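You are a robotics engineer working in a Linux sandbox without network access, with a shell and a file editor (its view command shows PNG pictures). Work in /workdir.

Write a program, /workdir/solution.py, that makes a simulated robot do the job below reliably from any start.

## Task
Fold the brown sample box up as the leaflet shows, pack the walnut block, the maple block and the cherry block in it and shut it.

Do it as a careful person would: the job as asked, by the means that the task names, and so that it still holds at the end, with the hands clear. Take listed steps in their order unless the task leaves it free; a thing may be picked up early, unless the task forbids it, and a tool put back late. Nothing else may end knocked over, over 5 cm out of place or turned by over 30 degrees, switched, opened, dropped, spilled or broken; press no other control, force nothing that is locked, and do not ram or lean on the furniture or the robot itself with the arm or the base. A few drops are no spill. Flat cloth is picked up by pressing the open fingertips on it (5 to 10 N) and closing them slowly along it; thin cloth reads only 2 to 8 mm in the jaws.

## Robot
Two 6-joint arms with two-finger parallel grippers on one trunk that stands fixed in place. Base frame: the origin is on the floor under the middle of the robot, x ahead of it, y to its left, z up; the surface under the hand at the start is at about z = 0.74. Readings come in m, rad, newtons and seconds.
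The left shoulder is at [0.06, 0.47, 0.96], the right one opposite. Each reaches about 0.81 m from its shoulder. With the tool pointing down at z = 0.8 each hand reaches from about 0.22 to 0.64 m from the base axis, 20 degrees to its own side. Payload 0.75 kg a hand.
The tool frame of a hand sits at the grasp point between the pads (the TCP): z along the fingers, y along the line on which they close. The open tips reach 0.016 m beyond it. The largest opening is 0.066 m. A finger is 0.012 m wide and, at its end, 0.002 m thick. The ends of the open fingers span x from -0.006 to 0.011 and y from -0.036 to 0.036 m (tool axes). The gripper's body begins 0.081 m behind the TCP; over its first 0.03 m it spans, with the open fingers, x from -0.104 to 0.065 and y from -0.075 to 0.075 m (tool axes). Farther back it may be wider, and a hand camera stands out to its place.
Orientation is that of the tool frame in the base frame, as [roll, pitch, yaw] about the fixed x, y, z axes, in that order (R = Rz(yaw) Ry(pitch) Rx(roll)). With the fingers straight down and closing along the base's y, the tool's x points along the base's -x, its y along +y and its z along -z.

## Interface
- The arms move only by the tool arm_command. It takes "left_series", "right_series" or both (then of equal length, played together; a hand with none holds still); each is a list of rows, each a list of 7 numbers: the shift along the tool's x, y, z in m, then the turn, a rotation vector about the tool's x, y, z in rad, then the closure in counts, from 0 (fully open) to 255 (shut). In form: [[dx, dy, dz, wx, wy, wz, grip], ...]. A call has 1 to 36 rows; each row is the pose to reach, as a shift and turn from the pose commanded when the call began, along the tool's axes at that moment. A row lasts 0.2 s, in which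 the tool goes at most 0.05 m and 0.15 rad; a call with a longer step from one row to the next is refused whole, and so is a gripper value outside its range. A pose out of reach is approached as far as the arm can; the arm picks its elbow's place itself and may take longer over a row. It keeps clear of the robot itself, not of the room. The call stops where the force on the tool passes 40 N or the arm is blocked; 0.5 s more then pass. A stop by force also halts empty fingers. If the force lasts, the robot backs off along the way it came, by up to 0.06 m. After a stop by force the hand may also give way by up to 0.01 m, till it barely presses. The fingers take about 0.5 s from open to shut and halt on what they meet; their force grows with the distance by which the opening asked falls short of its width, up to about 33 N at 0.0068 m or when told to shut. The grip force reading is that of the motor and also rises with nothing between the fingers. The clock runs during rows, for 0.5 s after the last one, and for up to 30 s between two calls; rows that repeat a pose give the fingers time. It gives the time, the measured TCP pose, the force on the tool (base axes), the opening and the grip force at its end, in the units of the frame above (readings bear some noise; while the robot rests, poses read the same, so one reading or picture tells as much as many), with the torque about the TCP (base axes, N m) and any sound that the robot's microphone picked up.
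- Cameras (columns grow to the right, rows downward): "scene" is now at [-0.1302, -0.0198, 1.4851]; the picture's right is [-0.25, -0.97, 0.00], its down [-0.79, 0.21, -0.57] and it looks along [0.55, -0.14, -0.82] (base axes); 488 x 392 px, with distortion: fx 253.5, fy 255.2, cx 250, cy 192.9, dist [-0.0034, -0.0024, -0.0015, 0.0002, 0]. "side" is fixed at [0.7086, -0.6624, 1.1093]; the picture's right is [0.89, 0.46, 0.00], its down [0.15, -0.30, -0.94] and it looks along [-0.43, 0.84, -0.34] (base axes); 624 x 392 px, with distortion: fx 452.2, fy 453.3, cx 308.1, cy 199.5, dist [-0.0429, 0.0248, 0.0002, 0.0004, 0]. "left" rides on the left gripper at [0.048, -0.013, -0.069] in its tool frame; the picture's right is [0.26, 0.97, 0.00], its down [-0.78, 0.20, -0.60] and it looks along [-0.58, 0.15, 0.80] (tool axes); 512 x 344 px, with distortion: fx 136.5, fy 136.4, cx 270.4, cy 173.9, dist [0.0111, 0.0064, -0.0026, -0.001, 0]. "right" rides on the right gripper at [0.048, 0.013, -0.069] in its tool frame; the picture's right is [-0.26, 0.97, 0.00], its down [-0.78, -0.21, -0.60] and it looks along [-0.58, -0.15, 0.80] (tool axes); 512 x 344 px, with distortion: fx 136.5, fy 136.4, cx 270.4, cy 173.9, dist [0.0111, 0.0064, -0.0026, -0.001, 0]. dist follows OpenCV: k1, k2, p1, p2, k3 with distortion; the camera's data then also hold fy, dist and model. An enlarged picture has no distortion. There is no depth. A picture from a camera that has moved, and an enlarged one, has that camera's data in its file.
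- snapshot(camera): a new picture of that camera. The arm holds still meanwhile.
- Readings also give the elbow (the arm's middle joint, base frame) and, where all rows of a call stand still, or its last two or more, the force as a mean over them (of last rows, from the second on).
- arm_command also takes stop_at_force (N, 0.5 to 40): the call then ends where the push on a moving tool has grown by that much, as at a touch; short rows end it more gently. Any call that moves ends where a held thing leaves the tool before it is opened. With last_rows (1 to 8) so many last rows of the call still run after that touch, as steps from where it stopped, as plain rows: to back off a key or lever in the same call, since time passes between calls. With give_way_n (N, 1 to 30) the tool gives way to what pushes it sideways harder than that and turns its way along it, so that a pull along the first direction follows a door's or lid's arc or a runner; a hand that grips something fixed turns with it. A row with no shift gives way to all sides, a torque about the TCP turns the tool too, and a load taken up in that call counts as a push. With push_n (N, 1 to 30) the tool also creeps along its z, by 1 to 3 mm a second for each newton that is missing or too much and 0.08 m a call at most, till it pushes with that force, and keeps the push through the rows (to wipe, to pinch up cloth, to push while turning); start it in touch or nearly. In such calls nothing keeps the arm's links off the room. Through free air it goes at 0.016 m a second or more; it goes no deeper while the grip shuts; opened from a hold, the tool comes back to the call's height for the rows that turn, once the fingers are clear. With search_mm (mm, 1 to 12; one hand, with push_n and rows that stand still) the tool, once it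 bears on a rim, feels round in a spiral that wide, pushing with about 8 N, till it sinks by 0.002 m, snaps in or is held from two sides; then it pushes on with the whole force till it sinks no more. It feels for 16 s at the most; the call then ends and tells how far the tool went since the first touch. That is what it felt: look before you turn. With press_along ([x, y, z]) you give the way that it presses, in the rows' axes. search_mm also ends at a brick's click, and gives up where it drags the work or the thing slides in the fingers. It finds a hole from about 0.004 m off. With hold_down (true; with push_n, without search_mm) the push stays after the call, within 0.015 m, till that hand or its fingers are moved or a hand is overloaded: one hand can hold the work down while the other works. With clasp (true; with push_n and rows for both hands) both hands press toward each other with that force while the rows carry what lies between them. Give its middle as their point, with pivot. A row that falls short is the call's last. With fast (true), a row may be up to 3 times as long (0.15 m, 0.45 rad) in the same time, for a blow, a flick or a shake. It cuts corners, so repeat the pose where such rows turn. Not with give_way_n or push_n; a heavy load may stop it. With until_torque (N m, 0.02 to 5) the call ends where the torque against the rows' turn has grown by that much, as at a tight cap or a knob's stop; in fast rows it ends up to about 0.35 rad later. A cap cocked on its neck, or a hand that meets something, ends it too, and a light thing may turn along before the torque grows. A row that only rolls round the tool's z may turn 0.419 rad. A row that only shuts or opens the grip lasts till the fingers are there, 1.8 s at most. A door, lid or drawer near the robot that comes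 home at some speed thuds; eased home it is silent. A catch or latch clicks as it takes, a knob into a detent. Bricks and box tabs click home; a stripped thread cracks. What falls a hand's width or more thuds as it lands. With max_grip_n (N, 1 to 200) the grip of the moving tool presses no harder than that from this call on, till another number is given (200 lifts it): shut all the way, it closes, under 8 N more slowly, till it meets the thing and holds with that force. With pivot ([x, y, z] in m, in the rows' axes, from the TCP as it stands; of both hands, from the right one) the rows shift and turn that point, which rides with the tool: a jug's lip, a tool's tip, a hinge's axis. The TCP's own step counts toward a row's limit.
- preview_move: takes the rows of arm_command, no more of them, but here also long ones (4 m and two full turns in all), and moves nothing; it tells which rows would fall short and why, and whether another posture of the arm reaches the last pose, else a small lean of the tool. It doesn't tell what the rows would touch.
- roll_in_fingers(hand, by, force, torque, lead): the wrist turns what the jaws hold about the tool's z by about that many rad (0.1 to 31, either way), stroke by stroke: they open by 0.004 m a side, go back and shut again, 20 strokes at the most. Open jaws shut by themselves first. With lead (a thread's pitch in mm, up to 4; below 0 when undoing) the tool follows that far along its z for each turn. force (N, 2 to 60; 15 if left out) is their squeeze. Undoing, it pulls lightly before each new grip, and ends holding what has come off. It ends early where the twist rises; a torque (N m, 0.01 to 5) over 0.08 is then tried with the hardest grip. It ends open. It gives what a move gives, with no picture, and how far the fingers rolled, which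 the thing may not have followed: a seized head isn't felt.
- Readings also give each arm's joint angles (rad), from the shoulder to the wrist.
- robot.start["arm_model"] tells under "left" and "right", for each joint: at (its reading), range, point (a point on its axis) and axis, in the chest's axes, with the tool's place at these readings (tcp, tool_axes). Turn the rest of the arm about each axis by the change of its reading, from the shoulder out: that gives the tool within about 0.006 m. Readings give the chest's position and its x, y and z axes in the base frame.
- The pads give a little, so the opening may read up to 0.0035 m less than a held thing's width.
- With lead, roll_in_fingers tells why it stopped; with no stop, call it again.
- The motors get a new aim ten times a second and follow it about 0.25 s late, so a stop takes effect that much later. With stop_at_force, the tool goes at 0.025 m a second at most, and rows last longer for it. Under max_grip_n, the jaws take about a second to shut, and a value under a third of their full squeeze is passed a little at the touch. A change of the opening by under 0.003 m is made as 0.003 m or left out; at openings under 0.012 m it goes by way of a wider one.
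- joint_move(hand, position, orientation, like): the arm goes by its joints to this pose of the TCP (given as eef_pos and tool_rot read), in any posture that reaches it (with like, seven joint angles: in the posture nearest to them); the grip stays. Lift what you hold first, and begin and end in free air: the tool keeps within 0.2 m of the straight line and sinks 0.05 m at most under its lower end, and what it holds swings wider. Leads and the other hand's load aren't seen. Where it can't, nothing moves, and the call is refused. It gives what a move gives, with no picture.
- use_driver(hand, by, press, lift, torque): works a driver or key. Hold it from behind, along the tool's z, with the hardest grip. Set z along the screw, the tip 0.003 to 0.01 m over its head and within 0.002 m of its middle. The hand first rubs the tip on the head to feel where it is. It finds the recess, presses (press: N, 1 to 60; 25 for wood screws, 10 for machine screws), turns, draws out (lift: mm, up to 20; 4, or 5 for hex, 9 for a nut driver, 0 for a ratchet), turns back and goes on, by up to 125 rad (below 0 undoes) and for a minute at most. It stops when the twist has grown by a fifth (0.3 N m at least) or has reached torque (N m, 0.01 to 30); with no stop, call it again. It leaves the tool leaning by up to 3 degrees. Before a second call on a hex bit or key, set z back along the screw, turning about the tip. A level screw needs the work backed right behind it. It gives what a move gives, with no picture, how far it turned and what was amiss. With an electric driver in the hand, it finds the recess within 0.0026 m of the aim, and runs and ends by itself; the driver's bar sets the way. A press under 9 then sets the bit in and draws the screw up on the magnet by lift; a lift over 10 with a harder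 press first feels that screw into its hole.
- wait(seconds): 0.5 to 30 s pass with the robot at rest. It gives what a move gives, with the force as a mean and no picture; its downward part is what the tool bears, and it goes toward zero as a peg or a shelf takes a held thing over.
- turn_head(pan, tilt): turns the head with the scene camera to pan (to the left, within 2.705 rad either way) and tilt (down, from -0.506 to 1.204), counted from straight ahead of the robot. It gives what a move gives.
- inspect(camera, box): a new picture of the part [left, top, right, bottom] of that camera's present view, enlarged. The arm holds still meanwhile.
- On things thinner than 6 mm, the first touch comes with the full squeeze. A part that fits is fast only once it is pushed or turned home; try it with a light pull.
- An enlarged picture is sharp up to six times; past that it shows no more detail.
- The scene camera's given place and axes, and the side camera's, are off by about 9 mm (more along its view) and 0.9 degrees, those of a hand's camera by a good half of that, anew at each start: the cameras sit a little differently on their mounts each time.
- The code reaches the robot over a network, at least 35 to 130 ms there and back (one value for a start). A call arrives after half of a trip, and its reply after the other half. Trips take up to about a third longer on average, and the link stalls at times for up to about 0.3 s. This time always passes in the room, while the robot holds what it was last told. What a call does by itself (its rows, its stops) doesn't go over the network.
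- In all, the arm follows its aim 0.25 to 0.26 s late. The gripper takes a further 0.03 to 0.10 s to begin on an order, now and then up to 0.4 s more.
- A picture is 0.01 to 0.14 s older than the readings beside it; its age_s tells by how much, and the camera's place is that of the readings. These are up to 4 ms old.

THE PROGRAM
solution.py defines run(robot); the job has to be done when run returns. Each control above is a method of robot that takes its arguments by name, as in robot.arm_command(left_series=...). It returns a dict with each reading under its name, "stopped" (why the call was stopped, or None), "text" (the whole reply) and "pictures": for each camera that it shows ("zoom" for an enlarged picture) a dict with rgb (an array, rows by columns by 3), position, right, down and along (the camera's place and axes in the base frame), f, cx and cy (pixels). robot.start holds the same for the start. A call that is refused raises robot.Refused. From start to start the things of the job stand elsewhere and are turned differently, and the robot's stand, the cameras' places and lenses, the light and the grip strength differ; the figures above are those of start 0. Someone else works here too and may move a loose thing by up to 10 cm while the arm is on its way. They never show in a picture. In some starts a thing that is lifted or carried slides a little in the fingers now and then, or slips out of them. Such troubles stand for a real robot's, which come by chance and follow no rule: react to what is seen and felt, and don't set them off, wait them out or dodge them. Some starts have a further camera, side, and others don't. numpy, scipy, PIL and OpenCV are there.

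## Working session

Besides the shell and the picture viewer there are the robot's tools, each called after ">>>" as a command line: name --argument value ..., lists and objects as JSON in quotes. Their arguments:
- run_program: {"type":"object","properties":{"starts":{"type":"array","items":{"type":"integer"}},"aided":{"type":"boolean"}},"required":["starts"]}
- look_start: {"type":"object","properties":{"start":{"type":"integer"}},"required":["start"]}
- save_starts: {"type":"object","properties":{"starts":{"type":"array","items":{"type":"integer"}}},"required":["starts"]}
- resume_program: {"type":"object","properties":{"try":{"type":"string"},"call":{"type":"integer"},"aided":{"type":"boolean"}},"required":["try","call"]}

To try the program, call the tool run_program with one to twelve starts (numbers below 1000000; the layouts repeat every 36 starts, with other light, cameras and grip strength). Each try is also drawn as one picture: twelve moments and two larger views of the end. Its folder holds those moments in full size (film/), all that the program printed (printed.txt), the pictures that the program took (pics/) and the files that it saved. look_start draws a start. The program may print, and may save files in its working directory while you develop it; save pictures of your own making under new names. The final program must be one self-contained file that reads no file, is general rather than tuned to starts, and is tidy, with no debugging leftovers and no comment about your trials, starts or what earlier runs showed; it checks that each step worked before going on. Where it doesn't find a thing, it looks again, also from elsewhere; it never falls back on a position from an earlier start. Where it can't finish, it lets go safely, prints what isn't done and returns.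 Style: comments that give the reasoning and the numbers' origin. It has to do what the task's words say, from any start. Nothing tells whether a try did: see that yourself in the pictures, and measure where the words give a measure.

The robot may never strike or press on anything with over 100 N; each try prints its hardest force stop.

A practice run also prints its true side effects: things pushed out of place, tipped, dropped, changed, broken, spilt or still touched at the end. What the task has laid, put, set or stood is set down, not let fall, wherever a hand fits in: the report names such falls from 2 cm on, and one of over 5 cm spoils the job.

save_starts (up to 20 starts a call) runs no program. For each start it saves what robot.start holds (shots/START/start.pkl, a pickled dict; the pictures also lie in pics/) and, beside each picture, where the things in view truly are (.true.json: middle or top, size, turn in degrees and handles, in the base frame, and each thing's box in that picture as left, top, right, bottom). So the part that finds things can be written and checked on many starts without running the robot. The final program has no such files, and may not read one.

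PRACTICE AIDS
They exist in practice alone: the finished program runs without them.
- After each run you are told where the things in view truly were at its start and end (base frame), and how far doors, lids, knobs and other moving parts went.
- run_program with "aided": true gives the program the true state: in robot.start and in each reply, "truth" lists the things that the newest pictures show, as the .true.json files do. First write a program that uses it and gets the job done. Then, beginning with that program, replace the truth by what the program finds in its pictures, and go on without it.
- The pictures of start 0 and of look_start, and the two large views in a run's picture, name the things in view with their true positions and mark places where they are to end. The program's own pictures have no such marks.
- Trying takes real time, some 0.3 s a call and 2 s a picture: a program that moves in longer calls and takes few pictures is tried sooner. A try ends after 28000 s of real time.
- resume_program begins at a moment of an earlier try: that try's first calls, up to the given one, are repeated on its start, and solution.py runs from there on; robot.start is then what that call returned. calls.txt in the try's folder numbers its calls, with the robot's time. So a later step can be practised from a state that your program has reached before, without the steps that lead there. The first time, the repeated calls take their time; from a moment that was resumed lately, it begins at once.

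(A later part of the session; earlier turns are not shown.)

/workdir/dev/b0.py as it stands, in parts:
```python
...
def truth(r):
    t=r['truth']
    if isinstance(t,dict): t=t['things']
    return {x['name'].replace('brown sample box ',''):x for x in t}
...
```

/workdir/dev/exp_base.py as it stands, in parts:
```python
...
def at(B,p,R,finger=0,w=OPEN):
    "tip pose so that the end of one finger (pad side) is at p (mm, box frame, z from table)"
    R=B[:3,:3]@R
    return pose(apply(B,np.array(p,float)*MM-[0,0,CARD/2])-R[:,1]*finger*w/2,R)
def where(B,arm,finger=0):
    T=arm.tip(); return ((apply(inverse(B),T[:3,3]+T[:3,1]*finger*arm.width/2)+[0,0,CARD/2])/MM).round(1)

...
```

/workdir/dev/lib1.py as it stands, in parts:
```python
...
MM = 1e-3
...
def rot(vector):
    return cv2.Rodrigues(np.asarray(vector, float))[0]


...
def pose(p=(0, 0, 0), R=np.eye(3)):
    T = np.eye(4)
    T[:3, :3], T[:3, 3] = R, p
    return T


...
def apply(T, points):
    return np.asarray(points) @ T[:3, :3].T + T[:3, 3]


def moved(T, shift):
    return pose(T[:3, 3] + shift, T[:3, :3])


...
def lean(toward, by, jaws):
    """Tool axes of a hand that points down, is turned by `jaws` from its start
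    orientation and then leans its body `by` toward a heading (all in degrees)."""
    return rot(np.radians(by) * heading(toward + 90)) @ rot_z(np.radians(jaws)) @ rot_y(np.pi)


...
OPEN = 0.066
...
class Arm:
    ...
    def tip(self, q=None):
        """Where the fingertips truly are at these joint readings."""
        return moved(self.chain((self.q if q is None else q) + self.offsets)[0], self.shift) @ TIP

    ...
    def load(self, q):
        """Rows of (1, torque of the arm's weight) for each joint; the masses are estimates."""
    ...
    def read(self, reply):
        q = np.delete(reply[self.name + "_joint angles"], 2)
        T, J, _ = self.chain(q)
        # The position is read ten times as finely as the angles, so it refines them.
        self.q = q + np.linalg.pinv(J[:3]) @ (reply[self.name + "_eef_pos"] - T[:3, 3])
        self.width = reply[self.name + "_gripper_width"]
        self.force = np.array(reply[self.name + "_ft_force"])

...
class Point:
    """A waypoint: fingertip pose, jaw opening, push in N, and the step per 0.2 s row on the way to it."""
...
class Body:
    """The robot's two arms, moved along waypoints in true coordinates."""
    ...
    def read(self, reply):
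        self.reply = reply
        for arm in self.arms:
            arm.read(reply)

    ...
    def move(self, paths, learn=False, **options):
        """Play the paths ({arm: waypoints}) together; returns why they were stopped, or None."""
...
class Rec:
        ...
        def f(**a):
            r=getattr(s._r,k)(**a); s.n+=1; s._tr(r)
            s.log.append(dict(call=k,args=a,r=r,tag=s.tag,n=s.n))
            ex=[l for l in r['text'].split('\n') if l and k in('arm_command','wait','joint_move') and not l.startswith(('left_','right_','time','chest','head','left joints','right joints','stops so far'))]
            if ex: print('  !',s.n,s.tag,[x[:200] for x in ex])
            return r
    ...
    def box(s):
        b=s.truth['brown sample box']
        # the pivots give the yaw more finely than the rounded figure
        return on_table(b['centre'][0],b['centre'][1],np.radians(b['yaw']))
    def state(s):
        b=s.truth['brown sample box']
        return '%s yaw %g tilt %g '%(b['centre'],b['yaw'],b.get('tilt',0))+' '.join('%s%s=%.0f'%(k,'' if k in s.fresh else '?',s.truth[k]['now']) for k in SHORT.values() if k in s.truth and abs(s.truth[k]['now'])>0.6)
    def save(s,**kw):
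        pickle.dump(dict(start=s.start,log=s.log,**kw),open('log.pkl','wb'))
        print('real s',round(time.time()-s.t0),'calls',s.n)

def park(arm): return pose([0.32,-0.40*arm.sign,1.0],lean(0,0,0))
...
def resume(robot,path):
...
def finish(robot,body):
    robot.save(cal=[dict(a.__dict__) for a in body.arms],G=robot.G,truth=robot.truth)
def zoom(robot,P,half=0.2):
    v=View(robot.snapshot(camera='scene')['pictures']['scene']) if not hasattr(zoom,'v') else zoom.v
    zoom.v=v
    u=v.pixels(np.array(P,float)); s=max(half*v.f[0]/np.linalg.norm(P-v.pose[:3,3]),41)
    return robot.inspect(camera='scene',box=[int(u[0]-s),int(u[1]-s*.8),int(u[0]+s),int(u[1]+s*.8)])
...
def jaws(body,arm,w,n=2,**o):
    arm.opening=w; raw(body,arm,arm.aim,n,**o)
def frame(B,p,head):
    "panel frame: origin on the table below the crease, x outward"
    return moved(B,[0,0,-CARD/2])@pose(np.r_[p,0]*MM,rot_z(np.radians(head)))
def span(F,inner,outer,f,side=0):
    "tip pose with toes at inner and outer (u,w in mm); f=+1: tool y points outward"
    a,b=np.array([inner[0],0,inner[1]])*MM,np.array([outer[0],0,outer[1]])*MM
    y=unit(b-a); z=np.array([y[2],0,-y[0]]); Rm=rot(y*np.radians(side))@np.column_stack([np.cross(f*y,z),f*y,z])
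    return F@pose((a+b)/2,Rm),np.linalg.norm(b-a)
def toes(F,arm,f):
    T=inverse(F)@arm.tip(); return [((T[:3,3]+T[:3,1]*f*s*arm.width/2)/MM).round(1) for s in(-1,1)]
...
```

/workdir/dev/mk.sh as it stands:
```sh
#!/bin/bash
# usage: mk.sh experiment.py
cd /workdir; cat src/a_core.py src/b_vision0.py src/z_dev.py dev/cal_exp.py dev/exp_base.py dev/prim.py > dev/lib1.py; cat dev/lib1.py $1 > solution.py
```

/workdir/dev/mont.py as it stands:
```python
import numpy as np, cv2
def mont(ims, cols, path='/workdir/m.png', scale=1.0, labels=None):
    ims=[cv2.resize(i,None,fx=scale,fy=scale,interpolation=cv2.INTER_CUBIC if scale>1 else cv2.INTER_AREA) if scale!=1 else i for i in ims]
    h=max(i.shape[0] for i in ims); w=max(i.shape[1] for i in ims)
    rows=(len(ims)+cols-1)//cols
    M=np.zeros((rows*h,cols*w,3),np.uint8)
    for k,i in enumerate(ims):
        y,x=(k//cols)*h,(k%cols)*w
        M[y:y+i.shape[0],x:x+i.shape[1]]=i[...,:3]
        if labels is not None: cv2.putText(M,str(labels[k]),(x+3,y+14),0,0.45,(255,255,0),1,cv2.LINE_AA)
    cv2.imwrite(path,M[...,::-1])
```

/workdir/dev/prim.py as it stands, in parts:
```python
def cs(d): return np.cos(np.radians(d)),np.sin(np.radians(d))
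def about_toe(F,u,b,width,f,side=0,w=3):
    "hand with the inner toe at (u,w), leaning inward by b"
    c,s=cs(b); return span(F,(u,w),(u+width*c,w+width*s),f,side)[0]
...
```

```bash
cd /workdir; python3 -c "
import sys; sys.path.insert(0,'dev')
from mont import mont
import cv2,glob
fs=sorted(glob.glob('runs/003_start0/pics/*zoom.png'))+sorted(glob.glob('runs/002_start0/pics/*zoom.png'))
ims=[cv2.imread(f)[...,::-1] for f in fs]
print([i.shape for i in ims])
mont(ims,3,labels=[f[5:8]+f[-12:-9] for f in fs])
"
```

```text
[(392, 488, 3), (392, 488, 3), (392, 488, 3), (392, 488, 3), (392, 488, 3), (392, 488, 3), (392, 488, 3), (346, 512, 3), (346, 512, 3)]
```

View /workdir/m.png

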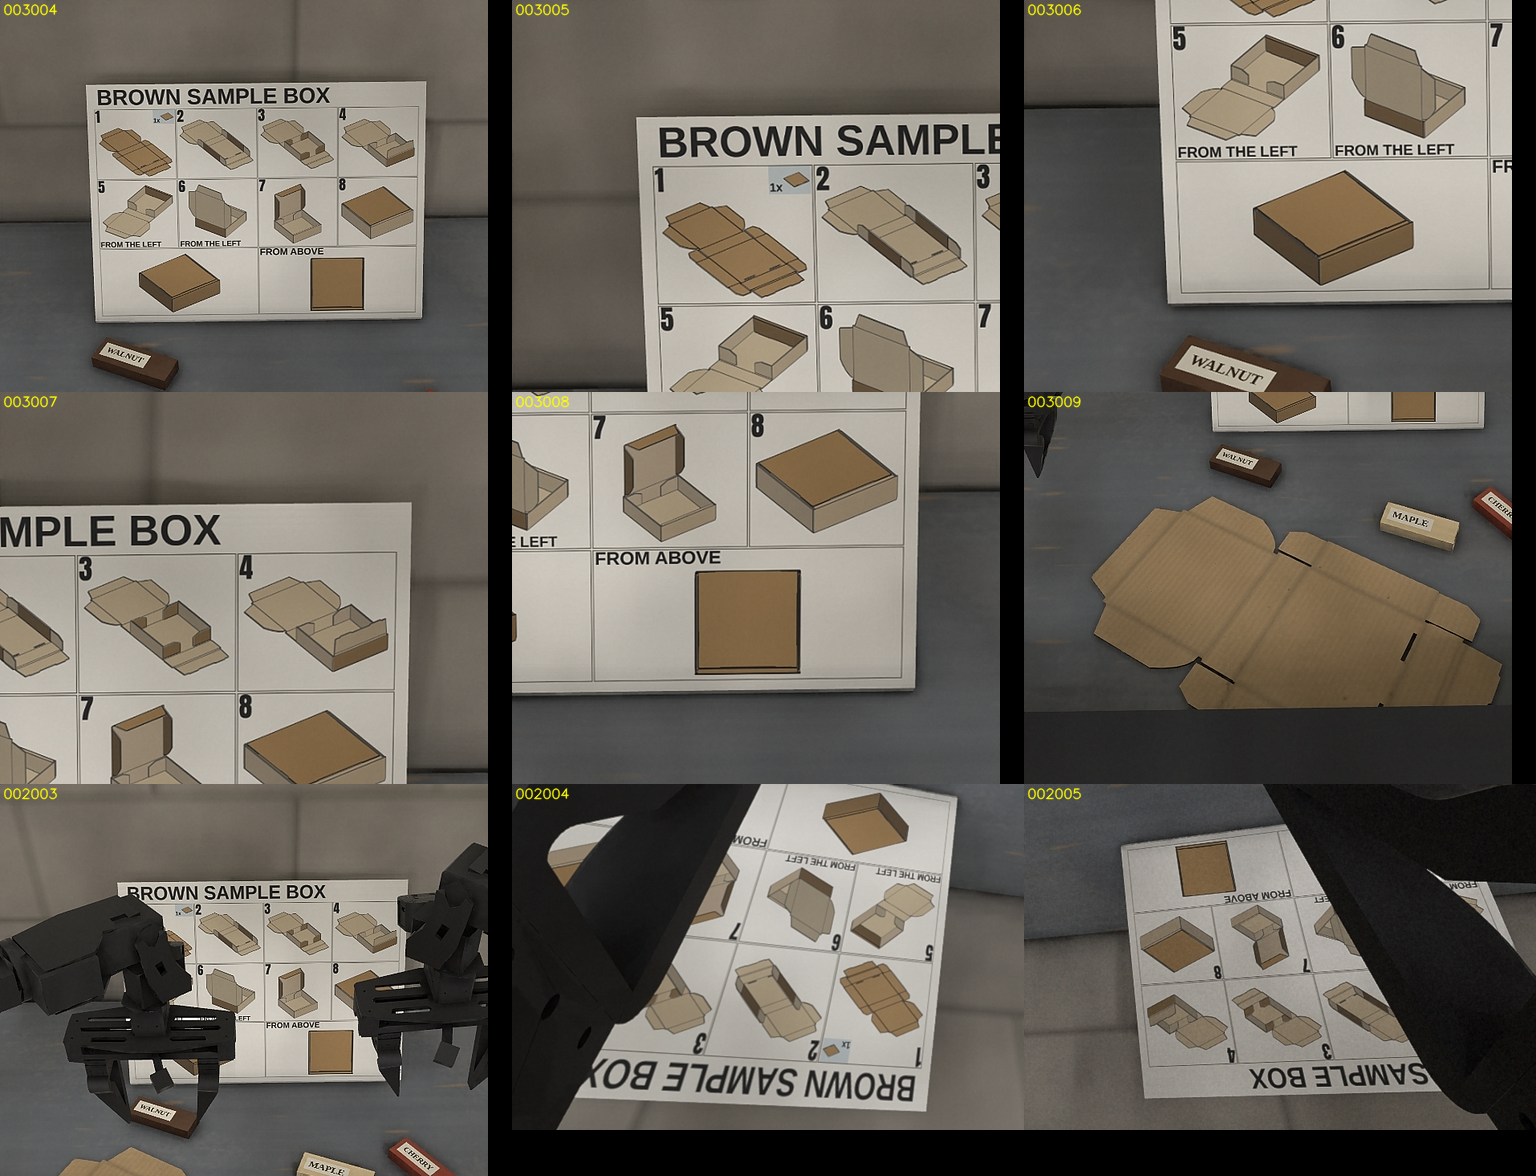

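```bash
cd /workdir; cat >> dev/prim.py <<'EOF'

def valley(F,r,th,f,side,u=-1.5,lift=0.5):
    "hand whose inner toe stays on the floor at u while the outer pad rides on the panel's edge"
    c,s=cs(th); x,z=r*c-(lift-1.5)*s,1.5+r*s+(lift-1.5)*c
    b=np.degrees(np.arctan2(z-3,x-u))
    return span(F,(u,3+2*max(np.sin(np.radians(b)),0)),(x,z),f,side)[0]
def crack(body,arm,F,r,f,side,rep,press=22,n1=9,n2=14,end=47,stages=(20,30)):
    T=valley(F,r,0,f,side,u=-4)
    body.move({arm:[Point(moved(T,[0,0,0.06]),opening=(r+13)*MM,step=0.035,by_joints=True),Point(moved(T,[0,0,0.005]),step=0.008),Point(T,step=0.003,push=(0,0,-6))]},max_grip_n=200); rep('down')
    jaws(body,arm,(r+4)*MM); rep('closed')
    body.move({arm:[Point(T,push=(0,0,-press),dwell=1)]}); rep('pressed')
    jaws(body,arm,(r-4)*MM,n=4,max_grip_n=n1); rep('grip')
    body.move({arm:[Point(valley(F,r,th,f,side,u=-4),step=0.004,push=(0,0,-press)) for th in (5,10)]}); rep(10)
    jaws(body,arm,(r-4)*MM,n=2,max_grip_n=n2); rep('grip2')
    for th in (*stages,end):
        if body.move({arm:[Point(valley(F,r,th,f,side),step=0.005,push=(0,0,-press))]}): rep('STOP'); break
        rep(th)
    T=arm.tip(arm.planned)
    body.move({arm:[Point(moved(T,[0,0,0.003]),opening=OPEN),Point(moved(T,[0,0,0.003]),dwell=1)]},max_grip_n=200)
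    body.move({arm:[Point(about_toe(F,-18,0,66,f,side,w=12),step=0.008)]}); rep('set')
def lift_off(body,arm,h=0.07):
    body.move({arm:[Point(moved(arm.tip(arm.planned),[0,0,h]),step=0.012)]})
EOF
cat > dev/e5.py <<'EOF'
def run(robot):
    robot,body,G=resume(robot,'/workdir/runs/007_start1/log.pkl')
    L,R=body.arms
    try:
        robot.turn_head(pan=0.0,tilt=1.0)
        for arm,p,head,r,f,sd in ((R,(81.5,-30),0,45.1,-1,0),(L,(0,279.2),90,36.8,1,0),(L,(77,225),0,37.4,1,0),(L,(-77,225),180,37.4,-1,0)):
            robot.snapshot(camera='scene'); B=G@robot.box(); F=frame(B,p,head); print('---',p)
            def rep(t):
                if t in (10,20,47,'set','STOP'): zoom(robot,F[:3,3],0.12)
                print(t,'w %.1f'%(arm.width*1e3),*toes(F,arm,f),arm.force,body.reply[arm.name+'_gripper_force'],robot.state()[22:] if t in (10,20,47,'set','STOP') else '')
            crack(body,arm,F,r,f,sd,rep); lift_off(body,arm)
            if arm is R: body.move({R:[Point(park(R),step=0.04,by_joints=True)]})
    except Exception: traceback.print_exc()
    finish(robot,body)
EOF
bash dev/mk.sh dev/e5.py
```

```text
(no output)
```

>>> resume_program --try "007_start1" --call 36 --aided true

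```text
start 1: the program ran to its end; ended at 166 s after 71 calls; force stops 2, the hardest at 44 N; side effects: none; picture: runs/020_start1/film.png
truly, at the start (base frame, m): brown sample box middle [0.334, -0.082, 0.741], turned 2.0 degrees; walnut block middle [0.494, 0.182, 0.749], turned 78.0 degrees; brown sample box inside top [0.334, -0.081, 0.743], turned 2.0 degrees; maple block middle [0.54, -0.078, 0.749], turned 50.0 degrees; cherry block middle [0.526, -0.229, 0.749], turned 152.0 degrees; brown sample box back wall middle [0.33, 0.022, 0.741], turned to -0.0 degrees (shut 90.0, open 0.0); brown sample box lid middle [0.327, 0.121, 0.741], turned to 0.0 degrees (shut 90.0, open 0.0); brown sample box right back ear middle [0.434, 0.025, 0.741], turned to 0.0 degrees (shut 90.0, open 0.0); brown sample box right lid wing middle [0.421, 0.127, 0.741], turned to 0.0 degrees (shut 90.0, open 0.0); brown sample box left lid wing middle [0.233, 0.121, 0.741], turned to 0.0 degrees (shut 90.0, open 0.0); brown sample box left back ear middle [0.226, 0.018, 0.741], turned to 0.0 degrees (shut 90.0, open 0.0); brown sample box lid flap middle [0.324, 0.215, 0.741], turned to 0.0 degrees (shut 90.0, open 0.0); brown sample box right side middle [0.438, -0.079, 0.741], turned to 0.0 degrees (shut 90.0, open 0.0); brown sample box left side middle [0.23, -0.086, 0.741], turned to 0.0 degrees (shut 90.0, open 0.0); brown sample box front wall middle [0.337, -0.187, 0.741], turned to -0.0 degrees (shut 90.0, open 0.0); brown sample box wall top middle [0.338, -0.212, 0.741], turned to -0.0 degrees (shut 90.0, open 0.0)
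truly, at the end (base frame, m): brown sample box middle [0.335, -0.102, 0.742], turned 0.0 degrees; walnut block middle [0.494, 0.182, 0.749], turned 78.0 degrees; brown sample box inside top [0.335, -0.1, 0.743], turned 0.0 degrees; maple block middle [0.54, -0.078, 0.749], turned 50.0 degrees; cherry block middle [0.526, -0.229, 0.749], turned 152.0 degrees; brown sample box left lid wing middle [0.239, 0.104, 0.742], turned to 0.2 degrees (shut 90.0, open 0.0); brown sample box lid middle [0.334, 0.102, 0.741], turned to 0.0 degrees (shut 90.0, open 0.0); brown sample box lid flap middle [0.333, 0.195, 0.747], turned to 19.0 degrees (shut 90.0, open 0.0); brown sample box left back ear middle [0.23, 0.002, 0.742], turned to 0.0 degrees (shut 90.0, open 0.0); brown sample box back wall middle [0.334, 0.003, 0.742], turned to -0.0 degrees (shut 90.0, open 0.0); brown sample box right lid wing middle [0.428, 0.105, 0.742], turned to 0.4 degrees (shut 90.0, open 0.0); brown sample box left side middle [0.231, -0.102, 0.742], turned to 0.0 degrees (shut 90.0, open 0.0); brown sample box right back ear middle [0.438, 0.003, 0.742], turned to 0.1 degrees (shut 90.0, open 0.0); brown sample box inner wall middle [0.336, -0.257, 0.742], turned to 0.0 degrees (shut 90.0, open 0.0); brown sample box wall top middle [0.336, -0.232, 0.742], turned to 0.0 degrees (shut 90.0, open 0.0); brown sample box right side middle [0.439, -0.101, 0.742], turned to 0.1 degrees (shut 90.0, open 0.0)
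truly, parts that move: brown sample box back wall turns from 90 (shut) to 0 (open) degrees: -0 at the start, -0.1 to -0 on the way, -0 at the end; brown sample box lid turns from 90 (shut) to 0 (open) degrees: 0 at the start, 0 to 0.1 on the way, 0 at the end; brown sample box right back ear turns from 90 (shut) to 0 (open) degrees: 0 at the start, 0 to 0.1 on the way, 0.1 at the end; brown sample box right lid wing turns from 90 (shut) to 0 (open) degrees: 0 at the start, 0 to 10.5 on the way, 0.4 at the end; brown sample box left lid wing turns from 90 (shut) to 0 (open) degrees: 0 at the start, 0 to 0.2 on the way, 0.2 at the end; brown sample box left back ear turns from 90 (shut) to 0 (open) degrees: 0 at the start, 0 to 0 on the way, 0 at the end; brown sample box lid flap turns from 90 (shut) to 0 (open) degrees: 0 at the start, 0 to 46.6 on the way, 19 at the end; brown sample box right side turns from 90 (shut) to 0 (open) degrees: 0 at the start, 0 to 10.9 on the way, 0.1 at the end
! 34  ['stopped in row 2 (left hand): the force on the tool passed its limit at 44 N (the readings are from after the stop); the commanded pose is now the measured one']
set w 65.5 [-21.5  -1.2  14.9] [44.  -0.8 14.4] [10.5 -9.9 -7.7] 0.1  yaw 0 tilt 0 flap=19
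--- (77, 225)
down w 50.6 [-9.  -1.4  2.8] [41.5 -0.9 -0.2] [ 5.3 -5.1  9. ] 0.0 
closed w 42.1 [-5.1 -1.5  2.7] [36.9 -1.2  0.2] [ 3.  -3.1  6.6] 0.8 
pressed w 42.1 [-5.  -1.4  2.7] [37.  -1.2  0.1] [10.2 -8.9 21. ] 0.4 
grip w 41.9 [-5.  -1.4  2.7] [36.8 -1.1  0.1] [ 11.8 -10.8  21.5] 7.3 
10 w 41.4 [-5.5 -1.2  2.9] [35.7 -0.9  6.7] [ 14.9 -13.8   5.3] 7.5 yaw 0 tilt 0 wF=10 flap=19
grip2 w 36.1 [-3.1 -0.5  2.9] [32.8 -0.2  6.3] [ 13.6 -12.5   5.2] 7.4 
20 w 33.1 [-3.  -0.5  3.2] [29.1 -0.2 11.4] [ 10.3 -10.1   7.9] 0.0  yaw 1 tilt 0 flap=19
30 w 32.9 [-3.2 -0.5  3.5] [26.9 -0.  16.7] [  8.8 -10.7   7.6] 0.0 
47 w 31.7 [-3.5 -0.9  4.1] [20.6 -0.5 24.6] [ 1.5 -4.  20.3] 0.0  yaw 1 tilt 0 flap=19
set w 65.8 [-17.3  -3.5  15. ] [48.5 -3.1 15.6] [-14.6  12.3   2.7] 0.0  yaw 2 tilt 0 flap=19
--- (-77, 225)
  ! 56  ["left hand out of reach, approached as far as the arm can: row 8 (row 8: the arm would meet the robot's body; short by 0.005 m and 0.0 rad)"]
down w 49.7 [-8.9  1.9 53.8] [40.7  2.3 50.4] [ 2.7 -4.3  5.9] 0.0 
closed w 41.6 [-4.5  1.6 52.8] [37.   1.9 50. ] [ 1.4 -1.2  4.6] 0.1 
  ! 58  ["left hand out of reach, approached as far as the arm can: row 1 (row 1: the arm would meet the robot's body; short by 0.004 m and 0.0 rad)"]
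pressed w 41.2 [-4.9 -1.1 37.8] [36.2 -1.1 34.9] [ 3.9 -4.9  7.8] 0.1 
grip w 33.1 [ 0.4 -3.4 34.6] [33.4 -3.2 32.4] [ 2.1 -1.9  5.1] 0.0 
  ! 60  ["left hand out of reach, approached as far as the arm can: row 7 (row 7: the arm would meet the robot's body; short by 0.004 m and 0.017 rad)"]
10 w 33.1 [ 4.3 -4.9  3.8] [37.4 -4.7  4. ] [-7.3 10.5  7.8] 0.0  yaw 2 tilt 0 flap=19
grip2 w 33.1 [ 4.3 -4.9  3.8] [37.4 -4.7  4. ] [-6.3 11.1  9.3] 0.0 
20 w 31.3 [ 1.2 -0.2  3.5] [31.4 -0.  11.6] [-11.7  17.4  25.6] 0.1  yaw 2 tilt 0 flap=19
30 w 30.8 [ 1.1 -0.1  3.7] [29.2  0.3 16.5] [-12.9  15.9  22.5] 0.0 
47 w 30.1 [-0.1  0.2  3.8] [22.7  0.6 23.4] [-14.6  15.2  22.1] 0.0  yaw 2 tilt 0 flap=19
  ! 68  ['stopped in row 2 (left hand): the force on the tool passed its limit at 41 N (the readings are from after the stop); the commanded pose is now the measured one']
set w 64.6 [-26.1   2.1  18.2] [38.5  2.3 17.5] [ 12.6 -12.5  -2.5] 0.1  yaw 0 tilt 0 flap=19
real s 130 calls 71
```

```bash
cd /workdir; head -26 runs/020_start1/printed.txt | cut -c1-170; python3 -c "
import sys; sys.path.insert(0,'dev')
from mont import mont
import cv2,glob
fs=sorted(glob.glob('runs/020_start1/pics/*zoom.png'))[:8]
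mont([cv2.imread(f)[...,::-1] for f in fs],4,scale=0.7,labels=[f[-12:-9] for f in fs])
"
```

```text
--- (81.5, -30)
down w 57.7 [-10.7   0.8   2.8] [46.9  0.8 -0.6] [-5.6 -4.3 16.3] 0.0 
closed w 51.3 [-6.7  0.9  2.4] [44.5  0.8 -0.5] [ 4.1  1.8 12.9] 7.2 
pressed w 51.3 [-6.6  0.8  2.5] [44.6  0.8 -0.4] [ 6.   3.  24.6] 7.3 
grip w 51.3 [-6.5  0.8  2.4] [44.7  0.8 -0.5] [-5.7 -6.8 24.7] 8.5 
10 w 50.8 [-6.3  0.6  2.5] [44.2  0.5  7.9] [15.8 15.5  8.2] 8.6  yaw 2 tilt 0 sF=11
grip2 w 40.7 [-4.3  0.2  2.6] [36.2  0.2  6.8] [ 2.7  4.2 10. ] 0.4 
20 w 40.5 [-4.5  0.5  2.7] [34.6  0.5 13.2] [ 8.  11.3 10.6] 0.1  yaw 2 tilt 0 
30 w 39.8 [-4.2  0.4  3.1] [31.9  0.4 19.8] [ 8.5 13.   8.7] 0.0 
47 w 38.9 [-4.5  0.7  3.8] [24.8  0.8 29.3] [ 0.2  2.8 21.6] 0.2  yaw 2 tilt 0 
set w 66.0 [-18.5   0.4  10.9] [47.5  0.4 10.8] [-15.4 -14.3   2.4] 0.0  yaw 1 tilt 0 
--- (0, 279.2)
down w 50.4 [-7.5  1.6  3. ] [42.8  1.8 -0.1] [ 2.9 -0.7 15.9] 0.5 
closed w 42.6 [-3.3  1.6  2.7] [39.2  1.7  0.2] [-1.   3.6 15.4] 3.4 
pressed w 42.6 [-3.1  1.4  2.7] [39.4  1.5  0. ] [ 5.1 -2.5 30.5] 3.6 
grip w 42.6 [-3.1  1.4  2.7] [39.4  1.5  0. ] [ 2.1  1.3 27.5] 7.4 
10 w 41.9 [-3.3  1.3  3. ] [38.4  1.3  7.1] [-13.1  13.3  24.4] 7.0  yaw 1 tilt 0 flap=11
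grip2 w 41.9 [-3.4  1.3  3. ] [38.3  1.3  7.1] [-12.1  13.5  24.2] 13.0 
20 w 41.4 [-3.7  1.3  3.3] [36.4  1.3 13.8] [-11.5  12.5  23.5] 12.2  yaw 1 tilt 0 flap=22
30 w 40.5 [-3.5  1.2  3.5] [33.5  1.3 19.9] [-12.3  15.5  26.5] 13.2 
47 w 35.4 [0.9 1.4 3.9] [27.7  1.3 27. ] [-12.9  18.7  26. ] 9.0  yaw 1 tilt 0 flap=47
  ! 34  ['stopped in row 2 (left hand): the force on the tool passed its limit at 44 N (the readings are from after the stop); the commanded pose is now the measured one'
set w 65.5 [-21.5  -1.2  14.9] [44.  -0.8 14.4] [10.5 -9.9 -7.7] 0.1  yaw 0 tilt 0 flap=19
--- (77, 225)
down w 50.6 [-9.  -1.4  2.8] [41.5 -0.9 -0.2] [ 5.3 -5.1  9. ] 0.0 
closed w 42.1 [-5.1 -1.5  2.7] [36.9 -1.2  0.2] [ 3.  -3.1  6.6] 0.8 
```

View /workdir/m.png

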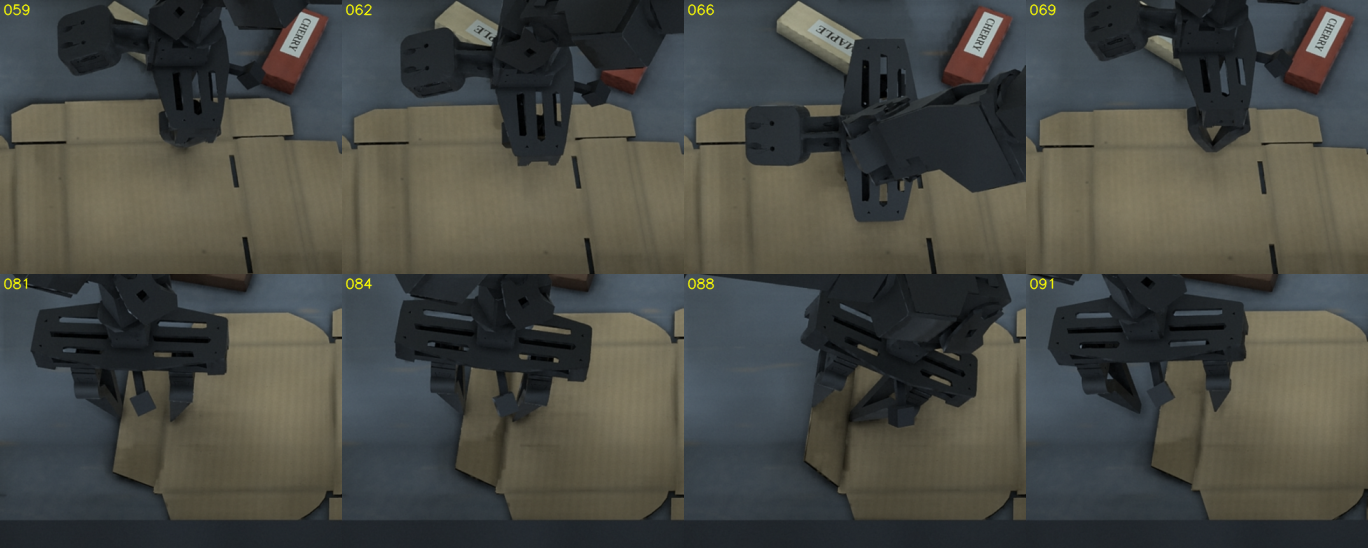

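```bash
cd /workdir; sed -n '1,4p;33,46p' runs/020_start1/calls.txt | cut -c1-150; wc -l runs/020_start1/calls.txt; ls runs/020_start1/pics | head -8; tail -3 runs/007_start1/calls.txt | cut -c1-150
```

```text
1 1.8 s joint_move
2 3.3 s joint_move
3 6.1 s arm_command
4 6.2 s snapshot
33 51.5 s snapshot
34 54.6 s arm_command
35 54.7 s snapshot
36 59.5 s arm_command
37 60.8 s turn_head
38 60.9 s snapshot
39 67.0 s arm_command
40 68.0 s arm_command
41 69.0 s arm_command
42 75.2 s arm_command
43 77.1 s arm_command
44 77.2 s snapshot
45 77.4 s inspect
46 78.4 s arm_command
107 runs/020_start1/calls.txt
050_scene.json
050_scene.png
058_scene.json
058_scene.png
059_zoom.json
059_zoom.png
062_zoom.json
062_zoom.png
34 54.6 s arm_command
35 54.7 s snapshot
36 59.5 s arm_command
```

```bash
cd /workdir; cat >> dev/exp_base.py <<'EOF'
import copy
def mark(robot,body,name):
    n=getattr(robot,'__dict__').get('base',36)+robot.n
    robot.__dict__.setdefault('marks',{})[name]=dict(n=n,cal=copy.deepcopy([a.__dict__ for a in body.arms]),G=robot.G,truth=copy.deepcopy(robot.truth)); print('MARK',name,n)
def finish(robot,body):
    mark(robot,body,'end'); robot.save(marks=robot.marks,G=robot.G)
def resume_at(robot,run,name):
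    m=pickle.load(open('/workdir/runs/%s/log.pkl'%run,'rb'))['marks'][name]
    robot=Rec(robot); body=Body(robot); robot.base=m['n']; robot.G=m['G']
    for a,c in zip(body.arms,m['cal']): a.__dict__.update(c)
    body.read(robot.start)
    for k,v in m['truth'].items(): robot.truth.setdefault(k,v)
    return robot,body,robot.G
EOF
cat >> dev/prim.py <<'EOF'
def along(F,d,th,f,hand=None,side=0,off=0):
    "fingertip centre d mm from the crease on the panel at angle th; the hand lies along angle `hand`"
    hand=th if hand is None else hand
    c,s=cs(th); p=np.array([d*c+off*s,0,1.5+d*s-off*c])*MM
    c,s=cs(hand); z=np.array([-c,0,-s]); y=np.array([s,0,-c])
    return F@pose(p,rot(y*np.radians(side))@np.column_stack([np.cross(f*y,z),f*y,z]))
EOF
cat > dev/e6.py <<'EOF'
def run(robot):
    robot,body,G=resume(robot,'/workdir/runs/007_start1/log.pkl')
    L,R=body.arms
    try:
        robot.turn_head(pan=0.0,tilt=1.0)
        B=G@robot.box(); P=apply(B,[0,0.28,0.01])
        Rh=lean(-110,30,70)
        body.move({R:[Point(at(B,(0,110,40),Rh),opening=0.0,step=0.035,by_joints=True),Point(at(B,(0,110,7),Rh),step=0.008),Point(at(B,(0,110,6),Rh),push=(0,0,-16),step=0.008)]})
        Rl=lean(90,52,0); f=1
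        def rep(t):
            zoom(robot,P,0.1); print(t,L.width,where(B,L,f),L.force,body.reply['left_gripper_force'],robot.state())
        body.move({L:[Point(at(B,(0,322,30),Rl,f),step=0.035,by_joints=True),Point(at(B,(0,322,5),Rl,f),step=0.006),Point(at(B,(0,319,1),Rl,f),step=0.002),Point(at(B,(0,315.5,1),Rl,f),step=0.002,push=(0,-5,-2))]})
        rep('in')
        jaws(body,L,0.006,n=5); rep('lift')
        body.move({L:[Point(moved(L.tip(L.planned),[0,0.012,0.0]),step=0.005),Point(at(B,(0,325,1,),Rl,f,0.03),opening=0.03,step=0.005)]}); rep('off')
        B=G@robot.box(); F=frame(B,(0,279.2),90)
        body.move({L:[Point(at(B,(0,305,1.5),Rl,f,0.03),step=0.003)]}); rep('scoop')
        body.move({L:[Point(along(F,18,40,f),opening=0.0,step=0.004,dwell=2)]},max_grip_n=25); rep('pinch')
        body.move({L:[Point(along(F,18,a,f),step=0.006) for a in (55,70)]}); rep(70)
        mark(robot,body,'70'); last=70
        for top in (70,90,110,130,145):
            body.move({L:[Point(along(F,18,a,f),step=0.006) for a in np.arange(last,top+1,10)]}); rep('top %d'%top)
            back=max(top*0.6,40)
            body.move({L:[Point(along(F,18,a,f),step=0.006) for a in np.linspace(top,back,4)]+[Point(along(F,20,back,f),opening=0.03,dwell=2)]}); rep('   set')
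            last=robot.truth['flap']['now']
            body.move({L:[Point(along(F,18,max(last,40),f),step=0.006),Point(along(F,18,max(last,40),f),opening=0.0,dwell=3)]}); last=10*int(max(last,40)/10+1)
    except Exception: traceback.print_exc()
    finish(robot,body)
EOF
bash dev/mk.sh dev/e6.py
```

```text
(no output)
```

>>> resume_program --try "007_start1" --call 36 --aided true

```text
start 1: the program ran to its end; ended at 122 s after 40 calls; force stops 0; side effects: sample box back is still touched; sample box flap is still touched; picture: runs/021_start1/film.png
truly, at the start (base frame, m): brown sample box middle [0.334, -0.082, 0.741], turned 2.0 degrees; walnut block middle [0.494, 0.182, 0.749], turned 78.0 degrees; brown sample box inside top [0.334, -0.081, 0.743], turned 2.0 degrees; maple block middle [0.54, -0.078, 0.749], turned 50.0 degrees; cherry block middle [0.526, -0.229, 0.749], turned 152.0 degrees; brown sample box back wall middle [0.33, 0.022, 0.741], turned to -0.0 degrees (shut 90.0, open 0.0); brown sample box lid middle [0.327, 0.121, 0.741], turned to 0.0 degrees (shut 90.0, open 0.0); brown sample box right back ear middle [0.434, 0.025, 0.741], turned to 0.0 degrees (shut 90.0, open 0.0); brown sample box right lid wing middle [0.421, 0.127, 0.741], turned to 0.0 degrees (shut 90.0, open 0.0); brown sample box left lid wing middle [0.233, 0.121, 0.741], turned to 0.0 degrees (shut 90.0, open 0.0); brown sample box left back ear middle [0.226, 0.018, 0.741], turned to 0.0 degrees (shut 90.0, open 0.0); brown sample box lid flap middle [0.324, 0.215, 0.741], turned to 0.0 degrees (shut 90.0, open 0.0); brown sample box right side middle [0.438, -0.079, 0.741], turned to 0.0 degrees (shut 90.0, open 0.0); brown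 sample box left side middle [0.23, -0.086, 0.741], turned to 0.0 degrees (shut 90.0, open 0.0); brown sample box front wall middle [0.337, -0.187, 0.741], turned to -0.0 degrees (shut 90.0, open 0.0); brown sample box wall top middle [0.338, -0.212, 0.741], turned to -0.0 degrees (shut 90.0, open 0.0)
truly, at the end (base frame, m): brown sample box middle [0.337, -0.084, 0.741], turned 2.0 degrees; walnut block middle [0.494, 0.182, 0.749], turned 78.0 degrees; brown sample box inside top [0.337, -0.083, 0.743], turned 2.0 degrees; maple block middle [0.54, -0.078, 0.749], turned 50.0 degrees; cherry block middle [0.526, -0.229, 0.749], turned 152.0 degrees; brown sample box back wall middle [0.334, 0.02, 0.741], turned to -0.0 degrees (shut 90.0, open 0.0); brown sample box lid flap middle [0.328, 0.185, 0.757], turned to 123.3 degrees (shut 90.0, open 0.0); brown sample box lid middle [0.33, 0.119, 0.741], turned to 0.0 degrees (shut 90.0, open 0.0); brown sample box left back ear middle [0.23, 0.016, 0.742], turned to 0.0 degrees (shut 90.0, open 0.0); brown sample box right back ear middle [0.437, 0.023, 0.742], turned to 0.0 degrees (shut 90.0, open 0.0); brown sample box right lid wing middle [0.424, 0.125, 0.742], turned to 0.1 degrees (shut 90.0, open 0.0); brown sample box left lid wing middle [0.236, 0.119, 0.742], turned to 0.1 degrees (shut 90.0, open 0.0); brown sample box left side middle [0.233, -0.088, 0.742], turned to 0.1 degrees (shut 90.0, open 0.0); brown sample box right side middle [0.441, -0.081, 0.742], turned to 0.0 degrees (shut 90.0, open 0.0); brown sample box front wall middle [0.341, -0.189, 0.741], turned to -0.0 degrees (shut 90.0, open 0.0); brown sample box left front ear middle [0.237, -0.194, 0.742], turned to -0.0 degrees (shut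 90.0, open 0.0)
truly, parts that move: brown sample box back wall turns from 90 (shut) to 0 (open) degrees: -0 at the start, -0 to -0 on the way, -0 at the end; brown sample box lid turns from 90 (shut) to 0 (open) degrees: 0 at the start, 0 to 2.4 on the way, 0 at the end; brown sample box right back ear turns from 90 (shut) to 0 (open) degrees: 0 at the start, 0 to 0 on the way, 0 at the end; brown sample box right lid wing turns from 90 (shut) to 0 (open) degrees: 0 at the start, 0 to 0.1 on the way, 0.1 at the end; brown sample box left lid wing turns from 90 (shut) to 0 (open) degrees: 0 at the start, 0 to 0.1 on the way, 0.1 at the end; brown sample box left back ear turns from 90 (shut) to 0 (open) degrees: 0 at the start, 0 to 0 on the way, 0 at the end; brown sample box lid flap turns from 90 (shut) to 0 (open) degrees: 0 at the start, 0 to 123.3 on the way, 123.3 at the end; brown sample box right side turns from 90 (shut) to 0 (open) degrees: 0 at the start, 0 to 0 on the way, 0 at the end
 [  2.5 316.2   1.6] [-8.  13.   9.4] 0.1 [0.334, -0.082, 0.741] yaw 2 tilt 0 
lift 0.0078 [  6.8 306.6  20.2] [-9.2 23.8 12.1] 3.8 [0.335, -0.086, 0.741] yaw 1 tilt 0 flap=28
off 0.0294 [  0.7 324.7   1.6] [-7.3 -0.5  7.6] 0.1 [0.336, -0.086, 0.741] yaw 2 tilt 0 flap=10
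scoop 0.0297 [  2.2 304.2   1.7] [-7.5  4.5  7.2] 0.3 [0.336, -0.086, 0.741] yaw 2 tilt 0 lid=1 flap=10
pinch 0.0021 [  2.5 293.3  12.1] [-4.2  6.7 -9.4] 26.8 [0.336, -0.085, 0.741] yaw 2 tilt 0 lid=1 flap=38
70 0.0018 [  3.  286.8  19.2] [-1.6  4.3 -8.9] 27.7 [0.336, -0.085, 0.741] yaw 2 tilt 0 lid=1 flap=68
MARK 70 51
top 70 0.0018 [  3.  286.8  19.2] [-2.1  4.2 -9.5] 27.1 [0.336, -0.085, 0.741] yaw 2 tilt 0 lid=1 flap=68
   set 0.0299 [  2.6 302.8   7.6] [ 6.5 -2.5 -5.5] 0.1 [0.336, -0.085, 0.741] yaw 2 tilt 0 flap=34
top 90 0.0018 [  2.3 281.7  19.2] [-8.8 12.9  3.1] 26.6 [0.337, -0.085, 0.741] yaw 2 tilt 0 lid=1 flap=89
   set 0.0299 [ -0.3 303.3   9.7] [  7.4  -3.7 -10. ] 0.1 [0.337, -0.084, 0.741] yaw 2 tilt 0 flap=44
top 110 0.0018 [  1.5 276.8  19. ] [-9.9 16.8  5.2] 27.0 [0.337, -0.084, 0.741] yaw 2 tilt 0 lid=1 flap=109
   set 0.0299 [ -0.  301.1  14.3] [ 8.5 -6.6 -9.5] 0.1 [0.337, -0.084, 0.741] yaw 2 tilt 0 flap=56
  ! 31  ['left hand out of reach, approached as far as the arm can: row 21 (row 21: the arm would meet the other arm; short by 0.002 m and 0.052 rad)', 'the left wrist leant on something, up to 19 N']
top 130 0.0021 [  3.2 274.2  18.9] [-15.   21.4   5.2] 27.4 [0.337, -0.084, 0.741] yaw 2 tilt 0 lid=1 flap=117
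  ! 33  ['left hand out of reach, approached as far as the arm can: row 1 (row 1: the arm would meet the other arm; short by 0.008 m and 0.052 rad)', 'the left wrist leant on something, up to 19 N']
   set 0.0021 [  3.2 274.2  18.9] [-12.3  20.2   3.8] 26.9 [0.337, -0.084, 0.741] yaw 2 tilt 0 lid=1 flap=117
  ! 35  ['the left wrist leant on something, up to 17 N']
  ! 36  ['left hand out of reach, approached as far as the arm can: row 1 (row 1: the arm would meet the other arm; short by 0.006 m and 0.035 rad)']
top 145 0.0018 [  2.4 272.4  23.1] [-8.9 21.2  2.3] 26.9 [0.337, -0.084, 0.741] yaw 2 tilt 0 lid=2 flap=118
  ! 38  ['left hand out of reach, approached as far as the arm can: row 1 (row 1: the arm would meet the other arm; short by 0.008 m and 0.052 rad)']
   set 0.0018 [  2.4 271.9  24.6] [-11.5  24.3   4.7] 26.7 [0.337, -0.084, 0.741] yaw 2 tilt 0 lid=2 flap=118
  ! 40  ['the left wrist leant on something, up to 10 N']
MARK end 76
real s 82 calls 40
```

```bash
cd /workdir; cat > dev/e7.py <<'EOF'
def run(robot):
    robot,body,G=resume_at(robot,'021_start1','70')
    L,R=body.arms
    try:
        B=G@robot.box(); P=apply(B,[0,0.28,0.01]); f=1; F=frame(B,(0,279.2),90)
        def rep(t):
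            zoom(robot,P,0.1); print(t,L.width,*toes(F,L,f),L.force,body.reply['left_gripper_force'],robot.state())
        lift_off(body,R); body.move({R:[Point(park(R),step=0.04,by_joints=True)]})
        last=70
        for top,hold in ((110,0),(110,30),(110,0),(140,0)):
            body.move({L:[Point(along(F,18,a,f),step=0.006) for a in np.arange(last,top+1,10)]})
            if hold: robot.wait(seconds=hold)
            rep('top %d hold %d'%(top,hold))
            back=top*0.55
            body.move({L:[Point(along(F,18,a,f),step=0.006) for a in np.linspace(top,back,4)]+[Point(along(F,20,back,f),opening=0.03,dwell=2)]}); rep('   set')
            last=robot.truth['flap']['now']; F=frame(G@robot.box(),(0,279.2),90)
            if top<140: body.move({L:[Point(along(F,18,last,f),step=0.006),Point(along(F,18,last,f),opening=0.0,dwell=3)]}); last=10*int(last/10+1)
        mark(robot,body,'140')
        # shallow pinch, hand lagging the panel; open, and press flat with the outer finger
        body.move({L:[Point(along(F,22,last,f),step=0.006),Point(along(F,22,last,f),opening=0.0,dwell=3)]})
        body.move({L:[Point(along(F,22,a,f),step=0.006) for a in np.arange(80,141,10)]}); rep('140')
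        T=along(F,22,140,f); T=moved(T,T[:3,1]*-0.0)
        body.move({L:[Point(moved(T,-T[:3,1]*0.012),opening=0.027,step=0.003)]}); rep('half open')
        T=L.tip(L.planned)
        body.move({L:[Point(moved(T,-T[:3,2]*0.004+[0,0,-0.0]),step=0.003)]}); rep('x')
    except Exception: traceback.print_exc()
    finish(robot,body)
EOF
bash dev/mk.sh dev/e7.py
```

```text
(no output)
```

>>> resume_program --try "021_start1" --call 51 --aided true

```text
start 1: the program ran to its end; ended at 170 s after 30 calls; force stops 0; side effects: sample box lid is still touched; sample box flap is still touched; picture: runs/022_start1/film.png
truly, at the start (base frame, m): brown sample box middle [0.334, -0.082, 0.741], turned 2.0 degrees; walnut block middle [0.494, 0.182, 0.749], turned 78.0 degrees; brown sample box inside top [0.334, -0.081, 0.743], turned 2.0 degrees; maple block middle [0.54, -0.078, 0.749], turned 50.0 degrees; cherry block middle [0.526, -0.229, 0.749], turned 152.0 degrees; brown sample box back wall middle [0.33, 0.022, 0.741], turned to -0.0 degrees (shut 90.0, open 0.0); brown sample box lid middle [0.327, 0.121, 0.741], turned to 0.0 degrees (shut 90.0, open 0.0); brown sample box right back ear middle [0.434, 0.025, 0.741], turned to 0.0 degrees (shut 90.0, open 0.0); brown sample box right lid wing middle [0.421, 0.127, 0.741], turned to 0.0 degrees (shut 90.0, open 0.0); brown sample box left lid wing middle [0.233, 0.121, 0.741], turned to 0.0 degrees (shut 90.0, open 0.0); brown sample box left back ear middle [0.226, 0.018, 0.741], turned to 0.0 degrees (shut 90.0, open 0.0); brown sample box lid flap middle [0.324, 0.215, 0.741], turned to 0.0 degrees (shut 90.0, open 0.0); brown sample box right side middle [0.438, -0.079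, 0.741], turned to 0.0 degrees (shut 90.0, open 0.0); brown sample box left side middle [0.23, -0.086, 0.741], turned to 0.0 degrees (shut 90.0, open 0.0); brown sample box front wall middle [0.337, -0.187, 0.741], turned to -0.0 degrees (shut 90.0, open 0.0); brown sample box wall top middle [0.338, -0.212, 0.741], turned to -0.0 degrees (shut 90.0, open 0.0)
truly, at the end (base frame, m): brown sample box middle [0.321, -0.102, 0.742], turned -1.0 degrees; walnut block middle [0.494, 0.182, 0.749], turned 78.0 degrees; brown sample box inside top [0.322, -0.101, 0.743], turned -1.0 degrees; maple block middle [0.54, -0.078, 0.749], turned 50.0 degrees; cherry block middle [0.526, -0.229, 0.749], turned 152.0 degrees; brown sample box lid flap middle [0.326, 0.168, 0.757], turned to 119.8 degrees (shut 90.0, open 0.0); brown sample box lid middle [0.325, 0.101, 0.741], turned to 0.0 degrees (shut 90.0, open 0.0); brown sample box right lid wing middle [0.419, 0.102, 0.742], turned to 0.5 degrees (shut 90.0, open 0.0); brown sample box left lid wing middle [0.231, 0.105, 0.742], turned to 0.4 degrees (shut 90.0, open 0.0); brown sample box back wall middle [0.323, 0.002, 0.742], turned to -0.0 degrees (shut 90.0, open 0.0); brown sample box right back ear middle [0.427, 0.0, 0.742], turned to 0.0 degrees (shut 90.0, open 0.0); brown sample box left back ear middle [0.219, 0.003, 0.742], turned to 0.0 degrees (shut 90.0, open 0.0); brown sample box right side middle [0.426, -0.104, 0.742], turned to 0.4 degrees (shut 90.0, open 0.0); brown sample box left side middle [0.217, -0.101, 0.742], turned to 0.4 degrees (shut 90.0, open 0.0); brown sample box inner wall middle [0.319, -0.258, 0.741], turned to 0.0 degrees (shut 90.0, open 0.0); brown sample box wall top middle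 [0.319, -0.232, 0.741], turned to 0.0 degrees (shut 90.0, open 0.0)
truly, parts that move: brown sample box back wall turns from 90 (shut) to 0 (open) degrees: -0 at the start, -0.1 to 0.1 on the way, -0 at the end; brown sample box lid turns from 90 (shut) to 0 (open) degrees: 0 at the start, 0 to 1.6 on the way, 0 at the end; brown sample box right back ear turns from 90 (shut) to 0 (open) degrees: 0 at the start, 0 to 0 on the way, 0 at the end; brown sample box right lid wing turns from 90 (shut) to 0 (open) degrees: 0 at the start, 0 to 0.5 on the way, 0.5 at the end; brown sample box left lid wing turns from 90 (shut) to 0 (open) degrees: 0 at the start, 0 to 0.4 on the way, 0.4 at the end; brown sample box left back ear turns from 90 (shut) to 0 (open) degrees: 0 at the start, 0 to 0 on the way, 0 at the end; brown sample box lid flap turns from 90 (shut) to 0 (open) degrees: 0 at the start, 0 to 139.6 on the way, 119.8 at the end; brown sample box right side turns from 90 (shut) to 0 (open) degrees: 0 at the start, 0 to 0.4 on the way, 0.4 at the end
top 110 hold 0 0.0018 [-8.  -0.7 18.4] [-6.3 -0.7 19. ] [-8.8 12.5  4. ] 27.0 [0.337, -0.087, 0.742] yaw 2 tilt 0 lid=1 flap=108
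   set 0.0299 [-3.  -0.1 27. ] [23.  -0.  12.2] [  9.3  -7.1 -10.1] 0.0 [0.329, -0.086, 0.742] yaw 1 tilt 0 flap=56
top 110 hold 30 0.0018 [-8.  -0.9 19. ] [-6.3 -0.9 19.6] [-8.7 12.2  4.8] 27.1 [0.333, -0.087, 0.742] yaw 2 tilt 0 flap=109
   set 0.0299 [-3.2 -0.3 27.4] [22.8 -0.3 12.6] [  8.9  -5.3 -11.2] 0.1 [0.324, -0.087, 0.742] yaw 0 tilt 0 flap=63
top 110 hold 0 0.0018 [-8.8 -1.2 20.8] [-7.1 -1.2 21.4] [-7.1 11.3  6. ] 27.4 [0.327, -0.089, 0.742] yaw 1 tilt 0 flap=109
   set 0.0299 [-3.5 -0.  26.5] [22.5 -0.1 11.8] [  9.3  -7.6 -10.4] 0.2 [0.319, -0.089, 0.742] yaw -1 tilt 0 flap=63
top 140 hold 0 0.0018 [-15.6  -0.3  13.8] [-14.4  -0.3  15.1] [-9.9 17.6  8.1] 26.8 [0.321, -0.089, 0.742] yaw 0 tilt 0 flap=140
   set 0.0299 [-9.9  0.6 24.1] [19.3  0.7 17.5] [ 8.1 -7.9 -9. ] 0.0 [0.319, -0.091, 0.742] yaw -1 tilt 0 flap=75
MARK 140 74
140 0.0018 [-17.9   0.   16.1] [-16.8   0.   17.4] [-11.2  18.2   5.9] 26.6 [0.32, -0.093, 0.742] yaw -1 tilt 0 flap=139
half open 0.0255 [-31.1  -1.3   4.7] [-14.8  -1.3  24.3] [-12.1  22.8  15.6] 0.0 [0.32, -0.099, 0.742] yaw -1 tilt 0 flap=120
x 0.0258 [-34.5  -2.4   4.6] [-18.   -2.4  24.4] [-10.9  23.5  13.5] 0.1 [0.321, -0.102, 0.742] yaw -1 tilt 0 flap=120
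MARK end 81
real s 124 calls 30
```

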